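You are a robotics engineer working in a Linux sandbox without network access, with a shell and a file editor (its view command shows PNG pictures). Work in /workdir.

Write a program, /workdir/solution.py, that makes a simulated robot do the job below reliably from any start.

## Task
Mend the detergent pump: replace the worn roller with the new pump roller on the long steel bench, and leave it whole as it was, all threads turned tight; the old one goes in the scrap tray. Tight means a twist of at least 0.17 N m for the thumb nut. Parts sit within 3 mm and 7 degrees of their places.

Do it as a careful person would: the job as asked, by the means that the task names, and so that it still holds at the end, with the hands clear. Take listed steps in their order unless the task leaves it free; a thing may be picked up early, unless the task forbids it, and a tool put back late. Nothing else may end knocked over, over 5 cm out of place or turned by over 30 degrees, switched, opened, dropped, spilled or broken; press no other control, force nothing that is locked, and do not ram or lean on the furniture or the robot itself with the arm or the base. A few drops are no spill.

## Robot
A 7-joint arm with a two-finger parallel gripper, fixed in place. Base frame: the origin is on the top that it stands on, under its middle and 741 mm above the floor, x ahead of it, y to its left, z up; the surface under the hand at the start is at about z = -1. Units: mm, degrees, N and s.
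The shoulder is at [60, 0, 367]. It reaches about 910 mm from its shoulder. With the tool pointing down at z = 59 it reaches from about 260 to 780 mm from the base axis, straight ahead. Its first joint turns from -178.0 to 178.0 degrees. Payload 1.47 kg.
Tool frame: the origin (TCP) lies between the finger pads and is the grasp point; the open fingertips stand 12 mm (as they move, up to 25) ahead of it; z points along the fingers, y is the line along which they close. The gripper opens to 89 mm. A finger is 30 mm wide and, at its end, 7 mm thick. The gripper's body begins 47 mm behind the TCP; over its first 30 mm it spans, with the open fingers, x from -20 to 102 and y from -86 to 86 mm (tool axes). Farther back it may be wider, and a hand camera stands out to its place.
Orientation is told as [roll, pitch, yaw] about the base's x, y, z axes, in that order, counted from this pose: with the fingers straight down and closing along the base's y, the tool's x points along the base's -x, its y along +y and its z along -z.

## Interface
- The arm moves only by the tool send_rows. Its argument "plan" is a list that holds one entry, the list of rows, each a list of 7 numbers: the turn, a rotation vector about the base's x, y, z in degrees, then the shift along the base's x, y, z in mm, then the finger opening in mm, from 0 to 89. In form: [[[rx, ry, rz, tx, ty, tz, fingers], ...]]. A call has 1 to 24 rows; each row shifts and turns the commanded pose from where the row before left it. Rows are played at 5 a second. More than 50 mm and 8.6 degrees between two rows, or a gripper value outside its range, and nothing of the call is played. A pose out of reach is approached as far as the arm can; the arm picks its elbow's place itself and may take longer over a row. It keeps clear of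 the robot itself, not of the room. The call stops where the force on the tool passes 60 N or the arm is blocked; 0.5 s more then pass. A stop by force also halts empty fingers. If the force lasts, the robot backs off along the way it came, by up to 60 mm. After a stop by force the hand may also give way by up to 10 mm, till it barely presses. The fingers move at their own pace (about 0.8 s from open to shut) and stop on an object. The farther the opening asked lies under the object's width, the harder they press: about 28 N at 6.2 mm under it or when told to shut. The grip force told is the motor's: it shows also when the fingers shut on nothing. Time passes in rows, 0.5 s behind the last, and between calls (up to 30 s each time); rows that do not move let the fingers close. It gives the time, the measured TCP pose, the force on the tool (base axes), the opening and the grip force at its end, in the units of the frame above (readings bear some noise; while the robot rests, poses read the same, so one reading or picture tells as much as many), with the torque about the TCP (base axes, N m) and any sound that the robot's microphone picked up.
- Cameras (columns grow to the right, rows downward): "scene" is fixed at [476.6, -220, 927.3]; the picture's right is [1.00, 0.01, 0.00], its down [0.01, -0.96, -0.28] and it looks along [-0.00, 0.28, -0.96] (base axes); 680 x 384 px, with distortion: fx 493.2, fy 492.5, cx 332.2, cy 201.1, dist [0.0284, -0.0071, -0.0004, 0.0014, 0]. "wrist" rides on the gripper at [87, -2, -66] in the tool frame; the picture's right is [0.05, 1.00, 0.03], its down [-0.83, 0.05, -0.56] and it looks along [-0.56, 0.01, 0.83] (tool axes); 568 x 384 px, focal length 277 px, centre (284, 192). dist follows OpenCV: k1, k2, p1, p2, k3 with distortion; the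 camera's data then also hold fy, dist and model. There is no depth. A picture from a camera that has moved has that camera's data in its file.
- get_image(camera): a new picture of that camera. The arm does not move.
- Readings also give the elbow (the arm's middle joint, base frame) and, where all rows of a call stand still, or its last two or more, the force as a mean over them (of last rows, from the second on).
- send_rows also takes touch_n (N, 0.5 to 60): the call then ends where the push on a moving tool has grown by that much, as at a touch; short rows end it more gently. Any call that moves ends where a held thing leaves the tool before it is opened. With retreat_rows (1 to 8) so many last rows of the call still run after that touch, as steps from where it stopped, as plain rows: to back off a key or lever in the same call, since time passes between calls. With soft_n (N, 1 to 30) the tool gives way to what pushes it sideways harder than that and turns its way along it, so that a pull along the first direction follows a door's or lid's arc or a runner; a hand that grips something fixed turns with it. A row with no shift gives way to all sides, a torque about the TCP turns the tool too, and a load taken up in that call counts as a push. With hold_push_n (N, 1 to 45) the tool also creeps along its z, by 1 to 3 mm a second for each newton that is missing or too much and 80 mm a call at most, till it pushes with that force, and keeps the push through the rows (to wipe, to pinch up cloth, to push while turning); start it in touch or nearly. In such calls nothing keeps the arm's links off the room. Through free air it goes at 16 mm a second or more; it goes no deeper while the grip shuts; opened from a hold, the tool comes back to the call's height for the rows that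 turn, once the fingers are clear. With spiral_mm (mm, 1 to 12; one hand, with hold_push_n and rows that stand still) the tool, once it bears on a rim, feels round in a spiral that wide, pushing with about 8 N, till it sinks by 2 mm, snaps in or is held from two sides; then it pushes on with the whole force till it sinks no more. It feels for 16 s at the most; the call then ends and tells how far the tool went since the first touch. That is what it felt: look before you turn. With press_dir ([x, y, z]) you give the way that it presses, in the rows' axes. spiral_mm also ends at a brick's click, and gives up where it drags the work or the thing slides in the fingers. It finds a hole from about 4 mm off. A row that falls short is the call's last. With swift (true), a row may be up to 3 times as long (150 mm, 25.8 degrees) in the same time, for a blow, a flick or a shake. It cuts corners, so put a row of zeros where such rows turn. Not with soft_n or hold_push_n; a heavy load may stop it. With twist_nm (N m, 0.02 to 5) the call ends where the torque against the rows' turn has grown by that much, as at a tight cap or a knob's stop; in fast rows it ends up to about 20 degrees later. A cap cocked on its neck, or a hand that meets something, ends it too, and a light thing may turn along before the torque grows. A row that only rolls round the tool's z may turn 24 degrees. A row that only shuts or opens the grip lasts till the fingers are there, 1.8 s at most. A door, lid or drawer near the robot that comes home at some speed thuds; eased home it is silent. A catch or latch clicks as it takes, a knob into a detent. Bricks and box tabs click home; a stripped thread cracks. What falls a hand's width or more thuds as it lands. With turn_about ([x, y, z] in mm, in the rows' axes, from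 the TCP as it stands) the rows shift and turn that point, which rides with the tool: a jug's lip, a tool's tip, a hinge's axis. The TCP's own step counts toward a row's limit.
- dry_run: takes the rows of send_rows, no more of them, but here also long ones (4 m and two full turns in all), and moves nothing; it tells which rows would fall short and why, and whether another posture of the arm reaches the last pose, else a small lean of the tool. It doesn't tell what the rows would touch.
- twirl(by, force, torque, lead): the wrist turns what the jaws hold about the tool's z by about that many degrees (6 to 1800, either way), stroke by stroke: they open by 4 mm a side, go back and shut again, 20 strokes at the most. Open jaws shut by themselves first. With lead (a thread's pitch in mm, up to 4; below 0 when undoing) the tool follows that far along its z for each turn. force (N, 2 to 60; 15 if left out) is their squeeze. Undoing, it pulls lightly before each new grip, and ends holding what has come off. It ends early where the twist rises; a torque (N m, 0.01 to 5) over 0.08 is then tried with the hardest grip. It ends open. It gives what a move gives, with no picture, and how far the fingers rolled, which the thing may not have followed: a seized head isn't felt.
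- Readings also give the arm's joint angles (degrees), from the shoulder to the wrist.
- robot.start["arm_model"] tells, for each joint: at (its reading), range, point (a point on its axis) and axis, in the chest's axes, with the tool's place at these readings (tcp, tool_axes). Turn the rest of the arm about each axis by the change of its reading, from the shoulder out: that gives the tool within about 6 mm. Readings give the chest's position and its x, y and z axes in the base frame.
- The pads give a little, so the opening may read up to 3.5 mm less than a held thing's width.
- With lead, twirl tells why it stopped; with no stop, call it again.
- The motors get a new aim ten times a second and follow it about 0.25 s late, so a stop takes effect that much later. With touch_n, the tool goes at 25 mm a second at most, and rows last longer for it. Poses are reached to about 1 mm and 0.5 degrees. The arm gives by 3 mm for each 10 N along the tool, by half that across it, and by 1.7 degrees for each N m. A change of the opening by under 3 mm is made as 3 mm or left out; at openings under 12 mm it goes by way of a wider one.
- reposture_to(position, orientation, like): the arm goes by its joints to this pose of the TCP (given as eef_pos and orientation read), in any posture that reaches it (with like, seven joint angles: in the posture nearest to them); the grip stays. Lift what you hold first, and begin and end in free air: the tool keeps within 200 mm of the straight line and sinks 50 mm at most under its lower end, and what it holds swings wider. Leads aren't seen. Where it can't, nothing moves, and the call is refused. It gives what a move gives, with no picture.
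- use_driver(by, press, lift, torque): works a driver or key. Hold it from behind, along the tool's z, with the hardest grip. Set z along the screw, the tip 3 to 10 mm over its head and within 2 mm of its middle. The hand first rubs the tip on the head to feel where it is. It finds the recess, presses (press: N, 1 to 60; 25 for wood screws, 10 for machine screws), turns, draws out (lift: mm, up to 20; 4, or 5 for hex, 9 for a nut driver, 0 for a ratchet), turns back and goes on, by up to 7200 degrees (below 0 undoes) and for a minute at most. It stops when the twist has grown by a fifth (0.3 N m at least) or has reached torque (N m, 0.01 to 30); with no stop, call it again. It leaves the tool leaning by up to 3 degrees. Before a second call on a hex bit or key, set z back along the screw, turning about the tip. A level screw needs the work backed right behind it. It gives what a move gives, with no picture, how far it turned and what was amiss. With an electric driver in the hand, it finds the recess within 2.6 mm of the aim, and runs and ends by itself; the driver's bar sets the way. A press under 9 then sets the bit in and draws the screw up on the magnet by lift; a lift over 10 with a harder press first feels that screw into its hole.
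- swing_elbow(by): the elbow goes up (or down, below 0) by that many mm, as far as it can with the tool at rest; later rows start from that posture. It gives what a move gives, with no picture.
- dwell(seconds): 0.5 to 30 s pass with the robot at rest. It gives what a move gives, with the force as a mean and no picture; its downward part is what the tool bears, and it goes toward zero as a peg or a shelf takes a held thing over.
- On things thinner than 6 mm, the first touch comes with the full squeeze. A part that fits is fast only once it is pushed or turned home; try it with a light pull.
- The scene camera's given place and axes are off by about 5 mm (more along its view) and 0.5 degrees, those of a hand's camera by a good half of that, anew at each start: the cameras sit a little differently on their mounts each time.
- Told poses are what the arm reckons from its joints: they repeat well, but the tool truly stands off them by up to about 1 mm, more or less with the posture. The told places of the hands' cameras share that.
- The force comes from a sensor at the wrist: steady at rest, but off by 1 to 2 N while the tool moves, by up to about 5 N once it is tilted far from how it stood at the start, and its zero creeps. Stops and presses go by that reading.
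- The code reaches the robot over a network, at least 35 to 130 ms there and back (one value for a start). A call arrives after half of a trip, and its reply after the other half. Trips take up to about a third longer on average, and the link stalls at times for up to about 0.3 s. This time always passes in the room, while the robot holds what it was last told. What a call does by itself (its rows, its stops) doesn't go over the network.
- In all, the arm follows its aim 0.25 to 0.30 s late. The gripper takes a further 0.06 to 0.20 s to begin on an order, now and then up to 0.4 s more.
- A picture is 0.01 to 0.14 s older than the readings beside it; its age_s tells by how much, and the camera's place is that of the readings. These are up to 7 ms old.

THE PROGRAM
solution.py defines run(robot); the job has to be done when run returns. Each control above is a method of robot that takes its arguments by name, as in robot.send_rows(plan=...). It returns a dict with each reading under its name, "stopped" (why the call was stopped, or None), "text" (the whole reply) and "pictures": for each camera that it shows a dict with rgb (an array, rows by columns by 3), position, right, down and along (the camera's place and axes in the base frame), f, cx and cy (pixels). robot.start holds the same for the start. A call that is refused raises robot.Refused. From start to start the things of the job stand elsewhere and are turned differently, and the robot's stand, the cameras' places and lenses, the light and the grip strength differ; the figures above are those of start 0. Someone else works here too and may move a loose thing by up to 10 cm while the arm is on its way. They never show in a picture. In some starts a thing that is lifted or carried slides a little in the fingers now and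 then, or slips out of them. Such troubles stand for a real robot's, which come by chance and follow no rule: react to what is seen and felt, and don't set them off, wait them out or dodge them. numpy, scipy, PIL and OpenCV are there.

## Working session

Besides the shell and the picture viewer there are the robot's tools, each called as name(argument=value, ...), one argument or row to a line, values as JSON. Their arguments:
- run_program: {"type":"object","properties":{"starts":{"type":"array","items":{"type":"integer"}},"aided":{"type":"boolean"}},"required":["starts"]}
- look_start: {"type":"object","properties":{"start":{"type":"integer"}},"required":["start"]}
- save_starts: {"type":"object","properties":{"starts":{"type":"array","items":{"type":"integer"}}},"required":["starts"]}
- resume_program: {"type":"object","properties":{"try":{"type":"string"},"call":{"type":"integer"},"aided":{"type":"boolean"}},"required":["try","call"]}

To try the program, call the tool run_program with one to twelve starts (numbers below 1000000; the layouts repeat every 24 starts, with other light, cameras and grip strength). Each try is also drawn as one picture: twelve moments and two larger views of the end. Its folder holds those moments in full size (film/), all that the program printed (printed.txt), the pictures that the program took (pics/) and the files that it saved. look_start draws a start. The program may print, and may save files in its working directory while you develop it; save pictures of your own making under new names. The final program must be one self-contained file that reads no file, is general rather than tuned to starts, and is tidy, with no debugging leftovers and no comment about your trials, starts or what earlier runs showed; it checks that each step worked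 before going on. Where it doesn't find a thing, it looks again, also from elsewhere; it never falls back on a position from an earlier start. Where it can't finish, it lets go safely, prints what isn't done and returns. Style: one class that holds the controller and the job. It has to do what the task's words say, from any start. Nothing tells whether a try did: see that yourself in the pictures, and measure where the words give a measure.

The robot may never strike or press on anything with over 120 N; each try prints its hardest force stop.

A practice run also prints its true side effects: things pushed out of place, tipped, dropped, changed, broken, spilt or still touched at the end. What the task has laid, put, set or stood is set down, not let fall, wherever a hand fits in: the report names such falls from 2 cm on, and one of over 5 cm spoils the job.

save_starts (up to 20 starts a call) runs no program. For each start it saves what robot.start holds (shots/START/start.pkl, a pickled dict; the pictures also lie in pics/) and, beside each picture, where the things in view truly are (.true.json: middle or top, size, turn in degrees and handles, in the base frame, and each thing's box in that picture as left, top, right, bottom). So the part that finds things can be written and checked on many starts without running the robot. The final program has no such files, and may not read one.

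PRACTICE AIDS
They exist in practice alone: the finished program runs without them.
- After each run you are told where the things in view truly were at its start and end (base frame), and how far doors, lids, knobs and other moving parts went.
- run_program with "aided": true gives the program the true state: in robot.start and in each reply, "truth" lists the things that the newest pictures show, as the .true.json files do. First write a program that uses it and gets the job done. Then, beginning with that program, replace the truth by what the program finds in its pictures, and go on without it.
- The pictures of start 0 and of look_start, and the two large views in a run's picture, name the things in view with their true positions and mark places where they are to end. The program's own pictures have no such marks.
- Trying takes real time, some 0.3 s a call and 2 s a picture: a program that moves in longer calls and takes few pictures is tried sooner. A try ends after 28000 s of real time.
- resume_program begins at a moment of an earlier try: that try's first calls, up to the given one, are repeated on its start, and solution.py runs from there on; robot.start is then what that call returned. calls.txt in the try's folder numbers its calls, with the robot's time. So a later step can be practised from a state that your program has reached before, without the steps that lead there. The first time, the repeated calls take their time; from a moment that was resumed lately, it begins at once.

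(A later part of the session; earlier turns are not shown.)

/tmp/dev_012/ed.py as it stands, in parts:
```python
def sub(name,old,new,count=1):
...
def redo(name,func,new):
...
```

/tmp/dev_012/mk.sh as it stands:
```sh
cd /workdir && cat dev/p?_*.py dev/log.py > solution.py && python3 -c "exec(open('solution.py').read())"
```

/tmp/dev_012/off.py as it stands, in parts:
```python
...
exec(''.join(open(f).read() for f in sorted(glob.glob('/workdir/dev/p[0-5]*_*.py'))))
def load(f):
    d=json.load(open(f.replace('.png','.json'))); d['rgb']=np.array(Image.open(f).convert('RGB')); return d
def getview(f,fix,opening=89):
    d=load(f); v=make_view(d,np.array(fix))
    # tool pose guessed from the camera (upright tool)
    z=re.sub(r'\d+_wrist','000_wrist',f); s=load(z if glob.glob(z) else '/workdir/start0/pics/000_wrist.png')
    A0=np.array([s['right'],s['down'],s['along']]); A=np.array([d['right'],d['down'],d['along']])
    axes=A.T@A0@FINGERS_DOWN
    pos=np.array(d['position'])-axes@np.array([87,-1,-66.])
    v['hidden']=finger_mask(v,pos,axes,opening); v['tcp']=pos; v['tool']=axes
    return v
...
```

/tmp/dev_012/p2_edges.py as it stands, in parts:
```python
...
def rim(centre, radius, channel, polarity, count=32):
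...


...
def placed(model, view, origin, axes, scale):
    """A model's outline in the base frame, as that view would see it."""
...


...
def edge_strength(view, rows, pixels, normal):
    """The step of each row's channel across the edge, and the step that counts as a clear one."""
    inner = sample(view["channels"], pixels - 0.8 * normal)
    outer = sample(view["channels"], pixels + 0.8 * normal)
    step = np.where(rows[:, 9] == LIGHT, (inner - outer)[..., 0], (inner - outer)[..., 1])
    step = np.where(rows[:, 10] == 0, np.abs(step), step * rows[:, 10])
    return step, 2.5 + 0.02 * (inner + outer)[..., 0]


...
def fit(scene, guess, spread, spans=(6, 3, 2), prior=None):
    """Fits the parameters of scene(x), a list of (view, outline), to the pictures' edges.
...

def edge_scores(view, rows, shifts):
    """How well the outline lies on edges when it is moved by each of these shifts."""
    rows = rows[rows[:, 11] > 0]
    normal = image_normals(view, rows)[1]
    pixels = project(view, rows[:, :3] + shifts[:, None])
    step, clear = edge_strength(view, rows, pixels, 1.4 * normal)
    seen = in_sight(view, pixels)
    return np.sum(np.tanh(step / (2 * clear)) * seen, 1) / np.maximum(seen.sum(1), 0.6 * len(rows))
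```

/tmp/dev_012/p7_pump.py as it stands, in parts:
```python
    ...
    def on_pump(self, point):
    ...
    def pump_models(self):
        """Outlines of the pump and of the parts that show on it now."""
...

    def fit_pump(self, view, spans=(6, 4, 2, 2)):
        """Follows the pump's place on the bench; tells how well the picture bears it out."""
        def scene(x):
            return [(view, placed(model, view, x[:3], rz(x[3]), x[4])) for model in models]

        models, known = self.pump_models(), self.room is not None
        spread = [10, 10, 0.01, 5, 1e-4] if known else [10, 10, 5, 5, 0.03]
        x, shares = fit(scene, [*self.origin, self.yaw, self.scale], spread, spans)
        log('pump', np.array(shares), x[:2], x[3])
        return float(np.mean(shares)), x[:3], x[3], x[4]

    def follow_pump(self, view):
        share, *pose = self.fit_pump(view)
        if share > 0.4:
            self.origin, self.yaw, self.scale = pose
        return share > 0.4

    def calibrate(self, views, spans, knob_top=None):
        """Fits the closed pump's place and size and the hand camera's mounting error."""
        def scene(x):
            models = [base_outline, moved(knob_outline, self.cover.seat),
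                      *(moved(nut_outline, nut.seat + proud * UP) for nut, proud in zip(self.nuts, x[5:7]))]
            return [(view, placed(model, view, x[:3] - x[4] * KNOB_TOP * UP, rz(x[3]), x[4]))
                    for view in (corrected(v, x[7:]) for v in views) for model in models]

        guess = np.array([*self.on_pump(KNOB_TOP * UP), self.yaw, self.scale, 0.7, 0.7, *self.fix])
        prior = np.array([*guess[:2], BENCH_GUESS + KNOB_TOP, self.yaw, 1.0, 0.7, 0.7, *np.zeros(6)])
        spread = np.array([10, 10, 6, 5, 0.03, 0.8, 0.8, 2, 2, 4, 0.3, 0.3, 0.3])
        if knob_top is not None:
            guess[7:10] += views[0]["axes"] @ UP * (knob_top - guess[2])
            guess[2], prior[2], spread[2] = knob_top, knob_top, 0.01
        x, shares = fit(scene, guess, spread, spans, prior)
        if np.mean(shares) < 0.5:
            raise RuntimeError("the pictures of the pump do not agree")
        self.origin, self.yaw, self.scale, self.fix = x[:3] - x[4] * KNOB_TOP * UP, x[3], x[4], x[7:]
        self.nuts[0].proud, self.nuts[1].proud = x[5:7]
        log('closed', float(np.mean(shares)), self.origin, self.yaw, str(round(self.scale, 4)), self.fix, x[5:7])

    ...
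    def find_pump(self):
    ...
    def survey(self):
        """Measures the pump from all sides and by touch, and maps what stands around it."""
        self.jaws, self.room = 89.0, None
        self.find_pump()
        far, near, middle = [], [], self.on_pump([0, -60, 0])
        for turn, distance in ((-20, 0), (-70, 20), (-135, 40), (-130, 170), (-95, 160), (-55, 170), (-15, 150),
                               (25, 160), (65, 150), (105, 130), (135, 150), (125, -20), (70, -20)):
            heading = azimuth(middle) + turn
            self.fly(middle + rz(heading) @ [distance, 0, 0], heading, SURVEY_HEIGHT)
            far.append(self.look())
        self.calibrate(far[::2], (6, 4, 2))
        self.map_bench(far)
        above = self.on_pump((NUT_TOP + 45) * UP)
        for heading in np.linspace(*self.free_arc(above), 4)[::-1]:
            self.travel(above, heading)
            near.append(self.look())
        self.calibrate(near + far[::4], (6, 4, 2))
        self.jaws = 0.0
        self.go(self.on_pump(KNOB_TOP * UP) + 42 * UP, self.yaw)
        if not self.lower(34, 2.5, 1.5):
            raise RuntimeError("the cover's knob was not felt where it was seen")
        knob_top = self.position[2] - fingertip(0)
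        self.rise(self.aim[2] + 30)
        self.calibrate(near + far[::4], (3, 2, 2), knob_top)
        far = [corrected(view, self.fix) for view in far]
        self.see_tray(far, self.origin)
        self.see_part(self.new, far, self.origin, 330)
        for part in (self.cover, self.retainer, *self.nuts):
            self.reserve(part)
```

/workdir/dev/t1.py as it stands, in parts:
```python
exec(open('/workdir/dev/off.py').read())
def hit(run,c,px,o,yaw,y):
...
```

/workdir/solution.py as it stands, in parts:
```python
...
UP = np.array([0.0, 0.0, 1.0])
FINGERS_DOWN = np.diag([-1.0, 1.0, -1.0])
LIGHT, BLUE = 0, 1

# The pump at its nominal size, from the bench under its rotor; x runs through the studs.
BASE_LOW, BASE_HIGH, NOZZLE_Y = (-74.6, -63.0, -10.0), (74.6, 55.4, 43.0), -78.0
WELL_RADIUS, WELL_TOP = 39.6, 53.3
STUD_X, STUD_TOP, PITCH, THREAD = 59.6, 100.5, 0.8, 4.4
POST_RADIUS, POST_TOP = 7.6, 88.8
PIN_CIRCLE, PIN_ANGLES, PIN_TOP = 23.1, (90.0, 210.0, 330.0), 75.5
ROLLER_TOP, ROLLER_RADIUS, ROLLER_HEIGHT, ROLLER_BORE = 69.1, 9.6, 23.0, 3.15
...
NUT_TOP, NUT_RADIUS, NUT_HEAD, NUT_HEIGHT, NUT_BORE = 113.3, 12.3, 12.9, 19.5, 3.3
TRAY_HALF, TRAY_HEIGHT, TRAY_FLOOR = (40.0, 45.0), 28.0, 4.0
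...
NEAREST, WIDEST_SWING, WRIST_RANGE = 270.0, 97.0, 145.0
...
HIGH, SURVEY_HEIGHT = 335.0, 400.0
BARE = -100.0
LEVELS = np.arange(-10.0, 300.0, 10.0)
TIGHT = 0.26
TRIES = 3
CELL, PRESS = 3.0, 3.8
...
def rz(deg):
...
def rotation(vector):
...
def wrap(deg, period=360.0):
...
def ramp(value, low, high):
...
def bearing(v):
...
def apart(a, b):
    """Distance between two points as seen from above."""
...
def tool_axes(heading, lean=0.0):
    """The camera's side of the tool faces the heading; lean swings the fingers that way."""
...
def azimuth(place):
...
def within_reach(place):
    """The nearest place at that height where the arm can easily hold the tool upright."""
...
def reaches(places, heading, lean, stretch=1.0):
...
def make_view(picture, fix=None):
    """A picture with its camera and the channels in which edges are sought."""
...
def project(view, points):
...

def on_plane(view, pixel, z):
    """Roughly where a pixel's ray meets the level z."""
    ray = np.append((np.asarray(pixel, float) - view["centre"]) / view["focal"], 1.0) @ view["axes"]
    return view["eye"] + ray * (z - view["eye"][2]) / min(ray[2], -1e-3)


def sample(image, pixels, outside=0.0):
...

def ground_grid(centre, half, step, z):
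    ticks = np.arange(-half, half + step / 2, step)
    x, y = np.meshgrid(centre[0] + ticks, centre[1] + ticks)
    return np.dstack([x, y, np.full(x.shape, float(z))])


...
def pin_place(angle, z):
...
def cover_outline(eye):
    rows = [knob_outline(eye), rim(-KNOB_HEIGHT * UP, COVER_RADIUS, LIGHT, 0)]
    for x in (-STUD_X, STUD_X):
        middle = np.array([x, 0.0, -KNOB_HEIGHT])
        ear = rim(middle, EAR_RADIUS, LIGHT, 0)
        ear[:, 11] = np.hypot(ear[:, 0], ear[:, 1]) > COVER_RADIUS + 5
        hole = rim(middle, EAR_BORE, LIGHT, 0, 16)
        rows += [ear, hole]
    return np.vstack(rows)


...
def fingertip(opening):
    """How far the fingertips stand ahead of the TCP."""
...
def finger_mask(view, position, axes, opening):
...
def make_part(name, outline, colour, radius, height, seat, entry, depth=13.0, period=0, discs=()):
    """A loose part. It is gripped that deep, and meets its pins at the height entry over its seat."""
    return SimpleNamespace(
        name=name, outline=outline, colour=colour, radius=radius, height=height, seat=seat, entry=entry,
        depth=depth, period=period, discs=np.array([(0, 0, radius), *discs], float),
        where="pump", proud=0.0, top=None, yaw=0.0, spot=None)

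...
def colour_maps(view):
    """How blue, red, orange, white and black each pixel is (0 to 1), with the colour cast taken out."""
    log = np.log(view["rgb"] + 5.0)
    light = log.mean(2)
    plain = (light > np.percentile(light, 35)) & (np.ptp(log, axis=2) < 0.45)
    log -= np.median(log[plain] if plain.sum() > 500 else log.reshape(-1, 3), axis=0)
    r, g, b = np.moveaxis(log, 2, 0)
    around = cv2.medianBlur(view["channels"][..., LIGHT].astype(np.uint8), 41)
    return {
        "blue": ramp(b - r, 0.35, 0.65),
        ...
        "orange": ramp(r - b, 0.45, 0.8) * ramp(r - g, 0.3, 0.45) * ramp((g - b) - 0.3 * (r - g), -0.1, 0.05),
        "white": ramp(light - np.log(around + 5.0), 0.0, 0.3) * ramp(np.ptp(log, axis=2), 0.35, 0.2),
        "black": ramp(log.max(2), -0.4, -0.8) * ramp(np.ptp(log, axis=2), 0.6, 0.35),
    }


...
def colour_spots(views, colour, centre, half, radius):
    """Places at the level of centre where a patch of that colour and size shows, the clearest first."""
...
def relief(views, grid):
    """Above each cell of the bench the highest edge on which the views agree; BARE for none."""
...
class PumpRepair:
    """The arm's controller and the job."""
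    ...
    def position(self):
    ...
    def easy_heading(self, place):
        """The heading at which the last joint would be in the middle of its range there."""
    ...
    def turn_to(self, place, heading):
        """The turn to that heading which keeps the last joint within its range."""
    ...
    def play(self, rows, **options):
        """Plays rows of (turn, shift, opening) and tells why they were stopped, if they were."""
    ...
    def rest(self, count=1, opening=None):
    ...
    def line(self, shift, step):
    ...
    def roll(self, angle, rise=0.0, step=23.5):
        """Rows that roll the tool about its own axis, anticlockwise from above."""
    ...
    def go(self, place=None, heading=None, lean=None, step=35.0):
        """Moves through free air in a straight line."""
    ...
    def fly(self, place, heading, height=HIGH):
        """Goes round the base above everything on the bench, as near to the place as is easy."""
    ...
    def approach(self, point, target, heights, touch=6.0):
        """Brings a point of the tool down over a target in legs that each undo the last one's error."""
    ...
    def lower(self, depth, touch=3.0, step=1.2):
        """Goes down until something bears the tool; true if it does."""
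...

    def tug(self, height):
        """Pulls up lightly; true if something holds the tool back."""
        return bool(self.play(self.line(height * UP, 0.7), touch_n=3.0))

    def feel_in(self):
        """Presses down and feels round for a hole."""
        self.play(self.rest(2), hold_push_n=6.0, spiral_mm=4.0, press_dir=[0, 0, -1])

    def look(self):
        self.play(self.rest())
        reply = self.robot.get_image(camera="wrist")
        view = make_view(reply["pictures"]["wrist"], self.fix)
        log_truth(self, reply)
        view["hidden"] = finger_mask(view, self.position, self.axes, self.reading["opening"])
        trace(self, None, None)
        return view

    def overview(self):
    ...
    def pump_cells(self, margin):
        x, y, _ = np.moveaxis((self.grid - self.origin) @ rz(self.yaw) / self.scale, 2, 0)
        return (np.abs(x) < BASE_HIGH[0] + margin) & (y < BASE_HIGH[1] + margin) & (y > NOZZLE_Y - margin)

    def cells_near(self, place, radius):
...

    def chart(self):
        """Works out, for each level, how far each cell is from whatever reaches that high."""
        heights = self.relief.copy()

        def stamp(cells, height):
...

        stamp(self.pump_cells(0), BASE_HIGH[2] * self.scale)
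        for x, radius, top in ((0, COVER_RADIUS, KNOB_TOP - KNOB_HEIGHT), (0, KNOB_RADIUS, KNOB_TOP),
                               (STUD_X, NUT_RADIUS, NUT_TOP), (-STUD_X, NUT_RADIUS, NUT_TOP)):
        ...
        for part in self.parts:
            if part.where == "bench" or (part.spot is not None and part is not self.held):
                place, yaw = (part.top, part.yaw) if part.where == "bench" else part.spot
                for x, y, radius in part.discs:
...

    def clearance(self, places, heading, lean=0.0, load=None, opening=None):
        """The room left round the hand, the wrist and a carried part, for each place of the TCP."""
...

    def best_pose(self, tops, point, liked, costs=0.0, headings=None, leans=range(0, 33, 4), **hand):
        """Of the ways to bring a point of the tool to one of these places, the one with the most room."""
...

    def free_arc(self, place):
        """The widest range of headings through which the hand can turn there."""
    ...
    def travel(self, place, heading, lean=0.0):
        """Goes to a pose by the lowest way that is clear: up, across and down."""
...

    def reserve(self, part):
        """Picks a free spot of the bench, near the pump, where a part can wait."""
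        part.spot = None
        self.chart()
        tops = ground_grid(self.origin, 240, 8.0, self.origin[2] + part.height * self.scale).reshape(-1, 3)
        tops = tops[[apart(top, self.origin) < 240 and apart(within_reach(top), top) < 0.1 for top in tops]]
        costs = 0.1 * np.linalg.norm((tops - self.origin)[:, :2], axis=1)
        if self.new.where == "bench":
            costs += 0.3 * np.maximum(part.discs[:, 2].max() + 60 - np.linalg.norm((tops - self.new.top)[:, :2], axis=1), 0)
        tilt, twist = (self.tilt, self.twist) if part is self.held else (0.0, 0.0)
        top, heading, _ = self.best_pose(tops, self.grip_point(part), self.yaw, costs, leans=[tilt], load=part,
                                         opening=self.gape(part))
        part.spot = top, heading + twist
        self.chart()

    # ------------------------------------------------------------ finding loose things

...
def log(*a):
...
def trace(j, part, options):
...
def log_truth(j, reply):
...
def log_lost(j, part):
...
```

```bash
cd /workdir; cp -r dev /tmp/dev_017; cat > /tmp/e.py <<'E'
exec(open('/workdir/dev/ed.py').read())
sub('p0','LIGHT, BLUE = 0, 1','LIGHT, BLUE, FAINT = 0, 1, 2')
sub('p0','BASE_LOW, BASE_HIGH, NOZZLE_Y = (-74.6, -63.0, -10.0), (74.6, 55.4, 43.0), -78.0','BASE_LOW, BASE_HIGH = (-74.6, -63.0, -10.0), (74.6, 55.4, 43.0)\nNOZZLE_X, NOZZLE_Y, NOZZLE_RADIUS, NOZZLE_TOP = 52.0, -71.0, 8.0, 27.0')
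sub('p0','59.6, 100.5, 0.8, 4.4','59.6, 100.5, 1.0, 5.8')
sub('p0','TRIES = 3','TRIES = 4')
redo('p1','on_plane','@@'); sub('p1','@@\n\n\n','')
redo('p2','edge_scores','@@'); sub('p2','\n\n\n@@\n','')
sub('p1','def ground_grid(','''def hide(view, blocks):
    """The view with what lies behind these blocks, each given by its corners, marked as hidden."""
    mask = view["hidden"].copy()
    for corners in blocks:
        cv2.fillConvexPoly(mask, cv2.convexHull(np.round(project(view, corners)).astype(np.int32)), 255)
    return dict(view, hidden=mask)


def ground_grid(''')
sub('p2','''    step = np.where(rows[:, 9] == LIGHT, (inner - outer)[..., 0], (inner - outer)[..., 1])''','''    step = np.where(rows[:, 9] == BLUE, (inner - outer)[..., 1], (inner - outer)[..., 0])''')
sub('p2','''    return step, 2.5 + 0.02 * (inner + outer)[..., 0]''','''    return step, (2.5 + 0.02 * (inner + outer)[..., 0]) * np.where(rows[:, 9] == FAINT, 0.5, 1.0)''')
sub('p3','COVER_RADIUS, LIGHT, 0)','COVER_RADIUS, FAINT, 0)'); sub('p3','EAR_RADIUS, LIGHT, 0)','EAR_RADIUS, FAINT, 0)'); sub('p3','EAR_BORE, LIGHT, 0,','EAR_BORE, FAINT, 0,')
redo('p3','finger_mask','''
def finger_blocks(opening):
    """The corners of the fingers and their knuckles, in the tool frame."""
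    tip, inner = fingertip(opening), opening / 2
    blocks = (((15.5, inner, inner + 8, tip + 1), (15.5, inner, inner + 15, tip - 45)),
              ((16, inner + 8, inner + 26, tip - 38), (20, 14, inner + 45, -70)))
    return np.array([[(sx * x, side * y, z) for x, *ys, z in block for y in ys for sx in (-1, 1)]
                     for block in blocks for side in (-1, 1)])
''')
sub('p3','''    """A loose part. It is gripped that deep, and meets its pins at the height entry over its seat."""''','''    """A loose part. It is gripped that deep, and meets its pins at the height entry over its seat.

    where is "pump" (proud of its seat by that much), "hand", "bench", "tray", "astray" or "lost".
    """''')
sub('p3','spot=None)','spot=None, tried=[])')
sub('p4','''How blue, red, orange, white and black each pixel is (0 to 1)''','''How much of each colour a pixel has (0 to 1)''')
sub('p4','''        "white":''','''        "brown": ramp(g, -0.4, -0.7) * ramp(r - b, 0.2, 0.35) * ramp(g - b, 0.05, 0.15) * ramp(r - g, 0.7, 0.5),
        "white":''')
redo('p6','tug','''
    def tug(self, height):
        """Pulls up lightly; true if something holds the tool back."""
        for _ in range(3):
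            start = self.position[2]
            if not self.play(self.line(height * UP, 0.7), touch_n=3.0):
                break
            if self.position[2] < start + 0.5:
                return True
        return False
''')
redo('p6','look','''
    def look(self):
        self.play(self.rest())
        reply = self.robot.get_image(camera="wrist")
        trace(self, None, None)
        log_truth(self, reply)
        fingers = self.position + finger_blocks(self.reading["opening"]) @ self.axes.T
        return hide(make_view(reply["pictures"]["wrist"], self.fix), fingers)
''')
redo('p7','fit_pump','''
    def fit_pump(self, view, spans=(6, 4, 2, 2)):
        """Fits the pump near where it was: how well the picture bears it out, its origin, yaw and size."""
        def scene(x):
            return [(view, np.vstack([placed(model, view, x[:3], rz(x[3]), x[4]) for model in models]))]

        if self.held:
            view = hide(view, [np.vstack([rim(self.held_top() - drop * UP, self.held.radius + 1, LIGHT, 0)[:, :3]
                                          for drop in (0, min(self.held.height, ROLLER_HEIGHT))])])
        models, known = self.pump_models(), self.room is not None
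        spread = [10, 10, 0.01, 5, 1e-4] if known else [10, 10, 5, 5, 0.03]
        x, (share,) = fit(scene, [*self.origin, self.yaw, self.scale], spread, spans)
        log('pump', share, x[:2], x[3])
        return share, x[:3], x[3], x[4]
''')
redo('p7','follow_pump','''
    def follow_pump(self, view):
        share, *pose = max(self.fit_pump(view), self.fit_pump(view, (20, 14, 8, 4, 2, 2)), key=lambda found: found[0])
        if share > 0.45:
            self.origin, self.yaw, self.scale = pose
        return share > 0.45
''')
sub('p7','''        if np.mean(shares) < 0.5:''','''        log('views', np.reshape(shares, (len(views), -1)).mean(1))
        if np.mean(shares) < 0.62:''')
sub('p8','(y > NOZZLE_Y - margin)','(y > BASE_LOW[1] - 2 * margin)')
sub('p8','''        for x, radius, top in ((0, COVER''','''        for x in (NOZZLE_X, -NOZZLE_X):
            stamp(self.cells_near(self.on_pump([x, NOZZLE_Y, 0]), NOZZLE_RADIUS), NOZZLE_TOP)
        for x, radius, top in ((0, COVER''')
sub('p8','''    def chart(self):''','''    def chart(self, without=()):''')
sub('p8','''            if part.where == "bench" or (part.spot is not None and part is not self.held):
''','''            if (part.where == "bench" or part.spot is not None) and not any(part is other for other in without):
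''')
redo('p8','best_pose','''
    def best_pose(self, tops, point, liked, costs=0.0, shunned=(), leans=LEANS, **hand):
        """The roomiest way to bring a point of the tool to one of these places: room, place, heading, lean.

        The tool leans no more than it has to for its reach, or to get by something.
        """
        tops, poses = np.atleast_2d(tops), []
        easy = np.array([self.easy_heading(top) for top in tops])
        for heading in liked + np.arange(-180, 180, 10):
            enough = np.full(len(tops), 35.0)
            for lean in leans:
                places = tops - tool_axes(heading, lean) @ point
                usable = (np.abs(wrap(heading - easy)) < WRIST_RANGE) & reaches(places, heading, lean)
                if usable.any():
                    room = np.minimum(self.clearance(places, heading, lean, **hand), enough)
                    merit = np.minimum(room, 12) + 0.3 * room - costs - 1e3 * ~usable
                    merit -= 0.03 * abs(wrap(heading - liked)) + 0.25 * abs(lean)
                    merit -= sum(12 for other in shunned if abs(wrap(heading - other, 180)) < 25)
                    best = merit.argmax()
                    poses.append((merit[best], room[best], tops[best], heading, lean))
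                    enough[usable] = 2.0
        if not poses:
            raise RuntimeError("a place is out of reach")
        _, *pose = max(poses, key=lambda pose: pose[0])
        log('pose room', pose[0], rz(-self.yaw) @ (pose[1] - self.origin), wrap(pose[2] - self.yaw), pose[3])
        return pose
''')
sub('p0','BARE = -100.0','LEANS = (*range(0, 33, 4), -8, -16)\nBARE = -100.0')
redo('p8','reserve','''
    def reserve(self, part):
        """Picks a free spot of the bench, near the pump and away from other parts, where a part can wait."""
        self.chart([part])
        tops = ground_grid(self.origin, 240, 8.0, self.origin[2] + part.height * self.scale).reshape(-1, 3)
        tops = tops[[apart(top, self.origin) < 240 and apart(within_reach(top), top) < 0.1 for top in tops]]
        costs = 0.1 * np.linalg.norm((tops - self.origin)[:, :2], axis=1)
        for other in self.parts:
            if other.where == "bench":
                gap = np.linalg.norm((tops - other.top)[:, :2], axis=1) - max(*part.discs[:, 2], *other.discs[:, 2])
                costs += 0.3 * np.maximum(60 - gap, 0)
        tilt, twist = (self.tilt, self.twist) if part is self.held else (0.0, 0.0)
        _, top, heading, _ = self.best_pose(tops, self.grip_point(part), self.yaw - twist * bool(part.period), costs,
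                                            leans=[tilt], load=part, opening=self.gape(part))
        part.spot = top, heading + twist
''')
sub('p7','''            self.reserve(part)''','''            self.reserve(part)
        self.chart()''')
s=open('/workdir/dev/off.py').read()
s=s.replace("def load(f):","def finger_mask(v,p,a,o): return hide(v,p+finger_blocks(o)@a.T)['hidden']\ndef load(f):")
open('/workdir/dev/off.py','w').write(s)
E
python3 /tmp/e.py; cat > dev/p9_job.py <<'E'

    # ------------------------------------------------------------ finding loose things

    def see_tray(self, views, centre):
        for place in colour_spots(views, "red", np.append(centre[:2], self.origin[2] + 20), 330, 42)[:2]:
            def scene(x):
                top = np.append(x[:2], self.origin[2] + TRAY_HEIGHT)
                return [(view, placed(tray_outline, view, top, rz(x[2]), x[3])) for view in views[::-3]]

            fits = [fit(scene, [*place[:2], yaw, 1], [8, 8, 15, 0.02], (9, 6, 3, 2)) for yaw in range(0, 180, 30)]
            x, shares = max(fits, key=lambda found: sum(found[1]))
            log('tray', x, np.array(shares))
            if agreed(shares) > 0.6:
                self.tray = np.append(x[:2], self.origin[2] + TRAY_FLOOR), x[2]
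                self.chart()
                return True
        return False

    def fit_part(self, part, views, top, spans, askew=False):
        """Fits a part near a place: how well the pictures bear it out, its top and its yaw."""
        def scene(x):
            axes = rotation([*x[4:], 0]) @ rz(x[3])
            return [(view, placed(part.outline, view, x[:3], axes, self.scale)) for view in views]

        loose = 10 if askew else 1e-3
        spread = [5, 5, loose, 4 if part.period else 1e-3, loose, loose]
        turns = np.arange(-part.period / 2, part.period / 2, 6) if part.period else [0]
        x, shares = max((fit(scene, [*top, part.yaw + turn, 0, 0], spread, spans) for turn in turns),
                        key=lambda found: sum(found[1]))
        return agreed(shares), x[:3], x[3]

    def see_part(self, part, views, centre, half):
        """Searches the pictures for a part that stands on the bench."""
        level = np.append(centre[:2], self.origin[2] + part.height * self.scale)
        for top in colour_spots(views, part.colour, level, half, part.radius)[:12]:
            if any(other is not part and other.where == "bench" and apart(other.top, top) < 12 for other in self.parts):
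                continue
            share, top, yaw = self.fit_part(part, views, top, (5, 3, 2))
            log('see', part.name, share, top, yaw)
            if share > 0.65:
                part.where, part.top, part.yaw = "bench", top, yaw
                self.relief[self.cells_near(top, part.radius + 12) & (self.relief < 60)] = BARE
                self.chart()
                return True
        return False

    def search(self, seen, centre, name):
        """Looks round a place from above, from ever more sides, until seen(views) holds."""
        views = []
        for turn, distance in ((0, -30), (70, 0), (-70, 0), (-130, 120), (-50, 150), (50, 150), (130, 120)):
            heading = azimuth(centre) + turn
            self.fly(centre + rz(heading) @ [distance, 0, 0], heading)
            views.append(self.look())
            if (len(views) > 1 and seen(views[-2:])) or (len(views) > 2 and seen(views[-4:])):
                return
        raise RuntimeError(f"the {name} was not found")

    def on_seat(self, part):
        """Looks whether a part is on its seat."""
        view = self.over_seat(part)
        home = self.on_pump(part.seat + part.proud * UP)
        share, top, yaw = self.fit_part(part, [view], home, (5, 3, 2))
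        log('in place', part.name, share, top - home, yaw - self.yaw)
        return share > 0.5 and apart(top, home) < 2.5 and not (part.period and abs(wrap(yaw - self.yaw, part.period)) > 5)

    def locate(self, part):
        """Finds a part that is lost: on its seat if it was last near it, or else on the bench."""
        if part.where != "lost":
            return
        centre = self.origin if part.top is None else part.top
        if apart(centre, self.on_pump(part.seat)) < 12 and self.on_seat(part):
            part.where = "pump"
        else:
            self.search(lambda views: self.see_part(part, views, centre, 280), centre, part.name)

    def find_worn_seat(self):
        """Tells the worn roller from the white ones by its colour."""
        for heading in (0, -50, 50):
            self.travel(self.on_pump(rz(heading) @ [-35, 0, NUT_TOP + 35]), self.yaw + heading)
            view = self.look()
            if not self.follow_pump(view):
                self.find_pump()
                continue
            seats = [pin_place(angle, ROLLER_TOP) for angle in PIN_ANGLES]
            rings = [rim(self.on_pump(seat), 6.8, LIGHT, 0)[:, :3] for seat in seats]
            blues = np.array([np.median(sample(view["rgb"], project(view, ring))[:, 2]) for ring in rings])
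            if blues.min() < 0.6 * np.median(blues):
                self.worn.seat = self.new.seat = seats[blues.argmin()]
                return
        raise RuntimeError("no roller looks worn")

    # ------------------------------------------------------------ taking a part

    def grip_point(self, part):
        """Where a gripped part's top lies in the tool frame."""
        return np.array([0.0, 0.0, fingertip(2 * part.radius) - part.depth * self.scale])

    def gape(self, part):
        return 2 * part.radius * self.scale + 11

    def holds(self, part):
        return abs(self.reading["opening"] - 2 * part.radius * self.scale) < 4.0

    def held_top(self):
        return self.position + self.axes @ self.offset

    def grip(self, part):
        self.play(self.rest(1, 0.0))
        if not self.holds(part):
            part.where = "lost"
            self.play(self.rest(1, self.gape(part)))
            raise RuntimeError(f"the fingers did not close on the {part.name}")

    def over_seat(self, part, heading=None):
        """Hovers over a part's seat, clear of the studs, and looks where the pump is."""
        hang = part.height * self.scale + self.offset[2] + 18 if self.held else 37
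        for _ in range(2):
            above = self.on_pump([*part.seat[:2], max(STUD_TOP, part.seat[2] + part.proud)]) + hang * UP
            self.travel(above, self.yaw if heading is None else heading, self.tilt if self.held else 0.0)
            view = self.look()
            if self.follow_pump(view):
                return view
            self.find_pump()
            self.chart()
        raise RuntimeError("the pump could not be made out")

    def plan_grasp(self, part):
        """The heading and lean at which to take a part off the bench; the cover is moved if it is in the way."""
        def pose(*without):
            self.chart([part, *without])
            return self.best_pose(part.top, self.grip_point(part), part.yaw if part.period else self.yaw,
                                  shunned=part.tried, opening=self.gape(part))

        if pose()[0] < min(0, pose(self.cover)[0] - 3) and self.cover.where == "bench":
            self.take(self.cover)
            self.park(self.cover)
        return pose()[2:]

    def over_part(self, part):
        """Hovers over a part on the bench, turned so that the hand has room; true if it is still there."""
        heading, lean = self.plan_grasp(part)
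        self.jaws = self.gape(part) + 16
        hovers = part.top - tool_axes(heading, lean) @ self.grip_point(part) + np.outer(np.arange(26, 110, 8), UP)
        self.travel(hovers[np.minimum(self.clearance(hovers, heading, lean), 4).argmax()], heading, lean)
        share, top, yaw = self.fit_part(part, [self.look()], part.top, (9, 5, 3, 2), part.where == "astray")
        log('over', part.name, share, top - part.top, yaw - part.yaw)
        if share < 0.5:
            part.where = "lost"
            return False
        part.top, part.yaw = top, yaw
        part.tried.append(heading)
        return True

    def close_in(self, part):
        """Brings the open fingers round a part."""
        for _ in range(3):
            self.locate(part)
            if part.where == "pump":
                self.jaws = self.gape(part) + 16
                self.over_seat(part)
                part.top, part.yaw = self.on_pump(part.seat + part.proud * UP), self.yaw
            elif not self.over_part(part):
                continue
            self.play(self.rest(1, self.gape(part)))
            self.approach(self.grip_point(part), part.top, (17, 5, 0))
            return
        raise RuntimeError(f"the {part.name} could not be made out")

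    def note_grip(self, part):
        self.held, part.where, part.proud, part.spot, part.tried = part, "hand", 0.0, None, []
        self.offset = self.axes.T @ (part.top - self.position) * [1, 0, 1]
        self.tilt, self.twist = self.lean, part.yaw - self.heading
        self.chart()
        self.check_grip(self.look())

    def check_grip(self, view):
        """Sees how the held part sits in the fingers, where it may have slid; true if that is clear."""
        def scene(x):
            axes = self.axes @ tool_axes(0, x[3]).T @ rz(x[4])
            return [(view, placed(self.held.outline, view, self.position + self.axes @ x[:3], axes, self.scale))]

        if not self.holds(self.held):
            raise RuntimeError(f"the {self.held.name} is no longer held")
        guess = np.array([*self.offset, self.tilt, self.twist])
        spread = np.array([2, 1, 1e-3, 1e-3, 3 if self.held.period else 1e-3])
        x, (share,) = fit(scene, guess, spread, (5, 3, 2))
        slid, (other,) = max((fit(scene, guess + [0, 0, drop, tilt, 0], spread + [2, 0, 4, 6, 0], (10, 6, 3, 2))
                              for drop in (0, 3, 6, 9, -3) for tilt in (0, -8, 8, -18, 18)), key=lambda found: found[1])
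        log('grip', self.held.name, guess[:4], share, x - guess, other, slid - guess)
        if other > share + (0.02 if abs(x[0] - guess[0]) > 1.5 else 0.15):
            x, share = slid, other
            log('SLID')
        if share > 0.5:
            self.offset, self.tilt, self.twist = x[:3], x[3], x[4]
        return share > 0.5

    def take(self, part):
        self.close_in(part)
        self.grip(part)
        lift = {"pump": part.entry + 5, "bench": 10, "astray": 55}[part.where]
        self.note_grip(part)
        if self.play(self.line(lift * UP, 2.5), touch_n=30.0):
            raise RuntimeError(f"the {part.name} did not come up")

    # ------------------------------------------------------------ putting a part

    def height_over(self, top):
        """How high over that place the held part's top is."""
        if self.held_top()[2] > top[2] + 1.0 or not self.holds(self.held):
            self.check_grip(self.look())
        log('seat', self.held.name, self.held_top() - top)
        return self.held_top()[2] - top[2]

    def note_release(self, where):
        part, self.held = self.held, None
        part.where, part.top, part.yaw, part.spot = where, self.held_top(), self.heading + self.twist, None
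        self.play(self.rest(1, self.gape(part)))
        self.chart()

    def let_go(self, where):
        self.note_release(where)
        self.go(self.aim + 32 * UP, step=12.0)

    def set_down(self, top, heading, lean):
        """Lowers the held part until it bears on something; tells how high over that place its top is then."""
        self.travel(top + 42 * UP - tool_axes(heading, lean) @ self.offset, heading, lean)
        if not (self.lower(32, step=4.6) or self.lower(22)):
            raise RuntimeError(f"the {self.held.name} found nothing to stand on")
        return self.height_over(top)

    def park(self, part):
        self.reserve(part)
        top, yaw = part.spot
        if self.set_down(top, yaw - self.twist, self.tilt) > 3.5 and self.check_grip(self.look()):
            if abs(self.tilt - self.lean) < 3:
                self.relief[self.cells_near(top, 20)] = 30
            raise RuntimeError(f"the {part.name} did not come to stand")
        self.let_go("bench")

    def look_at_tray(self):
        """Looks into the scrap tray, after finding it anew if it is not where it was."""
        for _ in range(4):
            if self.tray is None:
                self.search(lambda views: self.see_tray(views, self.origin), self.origin, "scrap tray")
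            middle = self.tray[0]
            place = within_reach(middle + rz(azimuth(middle)) @ [-50, 0, 190])
            self.travel(place, self.best_pose(place, 0 * UP, azimuth(middle), leans=[0])[2])
            view = self.look()
            if not self.see_tray([view], middle):
                self.tray = None
            elif apart(self.tray[0], middle) < 5:
                return view
        raise RuntimeError("the scrap tray could not be made out")

    def in_tray(self, part):
        view = self.look_at_tray()
        log('in tray', [spot - self.tray[0] for spot in colour_spots([view], part.colour, self.tray[0] + 15 * UP, 36, part.radius)])
        return bool(colour_spots([view], part.colour, self.tray[0] + 15 * UP, 36, part.radius))

    def offer(self, part):
        """Lowers the held part over its seat, the way round it was, until it bears on something."""
        home, entry = self.on_pump(part.seat), part.entry * self.scale

        def ease(heading):
            strain = abs(wrap(heading - self.easy_heading(home))) > WRIST_RANGE
            return min(self.clearance(home + 70 * UP, heading, self.tilt, load=False)[0], 8) - 100 * strain

        turns = np.arange(0, 360, part.period) - self.twist if part.period else (0, -30, 30, -60, 60)
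        if not self.check_grip(self.over_seat(part, max((self.yaw + turn for turn in turns), key=ease))):
            raise RuntimeError(f"the {part.name} could not be made out in the fingers")
        askew = wrap(bearing(self.axes[:, 1]) + 90 + self.twist - self.yaw, part.period) if part.period else 0.0
        self.go(heading=self.heading - askew, lean=self.tilt)
        self.approach(self.offset, self.on_pump(part.seat), (entry + 14, entry + 8, entry + 5))
        self.lower(entry + 10)

    def feel_top(self, part):
        """Touches a part on the pump with shut fingers; true if it is down on its seat."""
        self.play(self.rest(1, 0.0))
        top = self.on_pump(part.seat)
        self.go(top + (fingertip(0) + part.entry + 6) * UP, lean=0.0)
        self.lower(part.entry + 12)
        height = self.position[2] - fingertip(0) - top[2]
        log('top', part.name, height)
        self.go(self.aim + 25 * UP, step=12.0)
        return -3.5 < height < 1.2

    # ------------------------------------------------------------ the thumb nuts

    def follow_nut(self, nut):
        """Shifts the pump's place so that the gripped nut lies midway between the fingers."""
        across = self.axes[:, 1] * [1, 1, 0]
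        self.origin = self.origin + across * (across @ (self.position - self.on_pump(nut.seat)))

    def regrip(self, nut, heading):
        """Opens, swings back to that heading and grips the nut again, true to its stud."""
        def miss():
            return self.on_pump(nut.seat) + nut.proud * UP - self.position - self.axes @ self.grip_point(nut)

        if self.holds(nut):
            self.follow_nut(nut)
        self.jaws = self.gape(nut) - 2
        if self.play(self.rest() + self.roll(self.turn_to(self.aim, heading), (miss() + self.position - self.aim)[2])):
            raise RuntimeError("the hand could not swing back")
        if np.linalg.norm(miss()) > 0.8:
            self.go(self.aim + 0.8 * miss(), lean=0.0)
        self.grip(nut)
        self.follow_nut(nut)

    def unscrew(self, nut):
        """Turns a nut until a light pull takes it off. The first stroke presses the pump down to hold it."""
        self.close_in(nut)
        low, high = self.free_arc(self.aim)
        for stroke in range(int(360 * (THREAD / PITCH + 5) / (high - low))):
            self.regrip(nut, low)
            rise = min(PITCH * (high - low) / 360, THREAD + 0.8 - nut.proud)
            rows = self.roll(high - low, rise) if stroke else (
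                self.line(-PRESS * UP, 2.0) + self.roll(40, step=8.0) + self.roll(high - low - 40, PRESS + rise))
            if self.play(rows):
                raise RuntimeError("a thumb nut does not turn")
            nut.proud += rise
            if nut.proud > THREAD - 2.0 and not self.tug(7):
                log('off after', stroke + 1, nut.proud)
                nut.top = self.position + self.axes @ self.grip_point(nut)
                self.note_grip(nut)
                return
        raise RuntimeError("a thumb nut does not come off")

    def start_thread(self, nut):
        """Sets the held nut on its stud and turns it until its thread holds it against a light pull."""
        if abs(self.tilt) > 3:
            self.park(nut)
            self.take(nut)
        self.offer(nut)
        for attempt in range(3):
            log('seat', nut.name, self.held_top() - self.on_pump(nut.seat))
            if attempt == 2:
                self.feel_in()
            self.play(self.roll(-40, -0.6, 20.0))
            if self.tug(4):
                self.follow_nut(nut)
                nut.proud = THREAD - 0.5
                self.let_go("pump")
                return
            self.play(self.roll(40))
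            self.lower(16)
        raise RuntimeError("a thumb nut did not catch its thread")

    def tighten(self, nut, heading):
        """Turns a nut on slowly, pressing the pump down; true once it resists with the twist TIGHT."""
        self.regrip(nut, heading)
        self.play(self.line(-PRESS * UP, 2.0) + self.rest(2))
        twists = [0.0]
        while len(twists) < 16 and np.mean(twists[-2:]) < TIGHT:
            self.play(self.roll(-3.0, step=1.5))
            twists.append(self.reading["ft_torque"][2])
        log('tighten', np.array(twists), self.reading['wrist_force'])
        self.play(self.line(PRESS * UP, 4.0))
        return np.mean(twists[-2:]) >= TIGHT

    def run_down(self, nut):
        """Turns a nut down its thread, slowly where its seat is near, and tightens it."""
        self.close_in(nut)
        low, high = self.free_arc(self.aim)
        for stroke in range(int(360 * (THREAD / PITCH + 5) / (high - low))):
            self.regrip(nut, high)
            feed = min(PITCH * (high - low) / 360, nut.proud)
            nut.proud -= feed
            press, step = (PRESS, 11.0) if nut.proud < 1.1 else (0.7, 23.5)
            self.play(self.line(-press * UP, 2.0))
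            if self.play(self.roll(low - high, -feed, step), twist_nm=0.08):
                log('twist stop after', (stroke + 1) * (high - low) + self.turn_to(self.aim, low))
                if self.tighten(nut, (high + low) / 2 + 25):
                    self.play(self.rest(1, self.gape(nut)))
                    self.go(self.aim + 25 * UP, step=12.0)
                    return
        raise RuntimeError("a thumb nut does not get tight")

    # ------------------------------------------------------------ the job's steps

    def set_aside(self, part):
        self.locate(part)
        if part.where != "bench":
            (self.unscrew if part.where == "pump" and part.name == "thumb nut" else self.take)(part)
            self.park(part)

    def scrap(self, part):
        if part.where not in ("lost", "tray") or not self.in_tray(part):
            self.take(part)
            self.look_at_tray()
            tops = ground_grid(self.tray[0], 7, 7, self.tray[0][2] + part.height * self.scale).reshape(-1, 3)
            if self.set_down(*self.best_pose(tops, self.offset, azimuth(tops[0]), opening=self.gape(part))[1:]) > 12:
                raise RuntimeError(f"the {part.name} did not get down into the tray")
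            self.let_go("lost")
            if not self.in_tray(part):
                raise RuntimeError(f"the {part.name} does not show in the tray")
        part.where = "tray"

    def refit(self, part):
        self.take(part)
        self.offer(part)
        home = self.on_pump(part.seat)
        if self.height_over(home) > 1.5:
            self.feel_in()
            if self.height_over(home) > 2.5:
                raise RuntimeError(f"the {part.name} did not go into its place")
            self.origin = self.origin + (self.held_top() - home) * [1, 1, 0]
        self.let_go("pump")
        if not self.on_seat(part) or (part.period and not self.feel_top(part)):
            raise RuntimeError(f"the {part.name} is not in its place")

    def fasten(self, nut):
        self.locate(nut)
        if nut.where != "pump":
            self.take(nut)
            self.start_thread(nut)
        self.run_down(nut)
        if not self.feel_top(nut):
            raise RuntimeError("a thumb nut is not down on the cover")
        nut.proud = 0.0

    def recover(self):
        """Gets the hand empty and clear after a mishap, and notes a part that has left it."""
        self.play(self.rest(2))
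        part = self.held
        if part and not self.holds(part):
            self.note_release("lost")
        elif not part and not self.jaws:
            self.play(self.rest(1, min(self.reading["opening"] + 10, 89)))
        if self.play(self.line(35 * UP, 2.5), touch_n=5.0) and self.held and self.holds(part):
            part.proud = min(self.held_top()[2] - self.on_pump(part.seat)[2], part.entry)
            self.let_go("pump")
        log_lost(self, part)
        if self.held:
            self.park(part)

    def persist(self, step, *parts):
        """Does a step, starting it afresh after each mishap; tells the last one if it never works."""
        trouble = None
        for _ in range(TRIES):
            try:
                if trouble:
                    self.recover()
                step(*parts)
                return None
            except (RuntimeError, self.robot.Refused) as mishap:
                trouble = str(mishap)
                log('MISHAP', step.__name__, trouble[:110], self.position, self.reading['opening'])
        return trouble

    def withdraw(self):
        if self.held:
            raise RuntimeError(f"the {self.held.name} is still held")
        self.fly(self.aim, self.heading)

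    def run(self):
        first, second = self.nuts
        steps = [("find the pump", self.survey),
                 ("take off the first thumb nut", self.set_aside, first),
                 ("take off the second thumb nut", self.set_aside, second),
                 ("take off the cover", self.set_aside, self.cover),
                 ("take off the retainer", self.set_aside, self.retainer),
                 ("find the worn roller", self.find_worn_seat),
                 ("put the worn roller in the scrap tray", self.scrap, self.worn),
                 ("fit the new roller", self.refit, self.new),
                 ("refit the retainer", self.refit, self.retainer),
                 ("refit the cover", self.refit, self.cover),
                 ("fasten the second thumb nut", self.fasten, second),
                 ("fasten the first thumb nut", self.fasten, first)]
        for done, (_, *step) in enumerate(steps):
            trouble = self.persist(*step)
            if trouble:
                print(f"Stopped, as {trouble}. Not done: {', '.join(left[0] for left in steps[done:])}.")
                self.persist(self.recover)
                break
        trouble = self.persist(self.withdraw)
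        if trouble:
            print(f"The hand is not clear, as {trouble}.")


def run(robot):
    PumpRepair(robot).run()
E
cat >> dev/p2_edges.py <<'E'


def agreed(shares):
    """The share that two views at least, and half of them, bear out."""
    return sorted(shares)[-min(len(shares), max(2, len(shares) // 2))]
E
sed -i 's/^            self.reserve(part)$/&/' dev/p7_pump.py; echo "        np.savez_compressed('map.npz', h=self.heights, yaw=self.yaw)" >> dev/p7_pump.py; sh dev/mk.sh; python3 -m pyflakes solution.py 2>&1 | head; tail -22 dev/p2_edges.py
```

```text
python3.13: No module named pyflakes
        pixels = np.vstack([project(view, rows[:, :3]) for view, rows in scene(at)])
        return np.sum((pixels - found) * normal, 1)

    for span in spans:
        matches = [match_edges(view, rows, span) for view, rows in scene(x)]
        found, normal, weight, visible = (np.concatenate(part) for part in zip(*matches))
        miss = misses(x)
        slope = np.stack([(misses(x + 1e-3 * step) - miss) / 1e-3 for step in np.diag(spread)], 1)
        change = np.zeros(len(x))
        for tolerance in np.geomspace(0.6 * span, 0.2 * span, 8):
            trust = weight / (1 + ((miss + slope @ change) / tolerance) ** 2) ** 2
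            change = -np.linalg.solve(slope.T @ (trust[:, None] * slope) + np.eye(len(x)),
                                      slope.T @ (trust * miss) + (x - prior) / spread)
        x += change * spread
    cuts = np.cumsum([len(match[2]) for match in matches])[:-1]
    good = np.split(weight * (np.abs(misses(x)) < 1.0), cuts)
    return x, [g.sum() / max(v.sum(), 12) for g, v in zip(good, np.split(visible, cuts))]


def agreed(shares):
    """The share that two views at least, and half of them, bear out."""
    return sorted(shares)[-min(len(shares), max(2, len(shares) // 2))]
```

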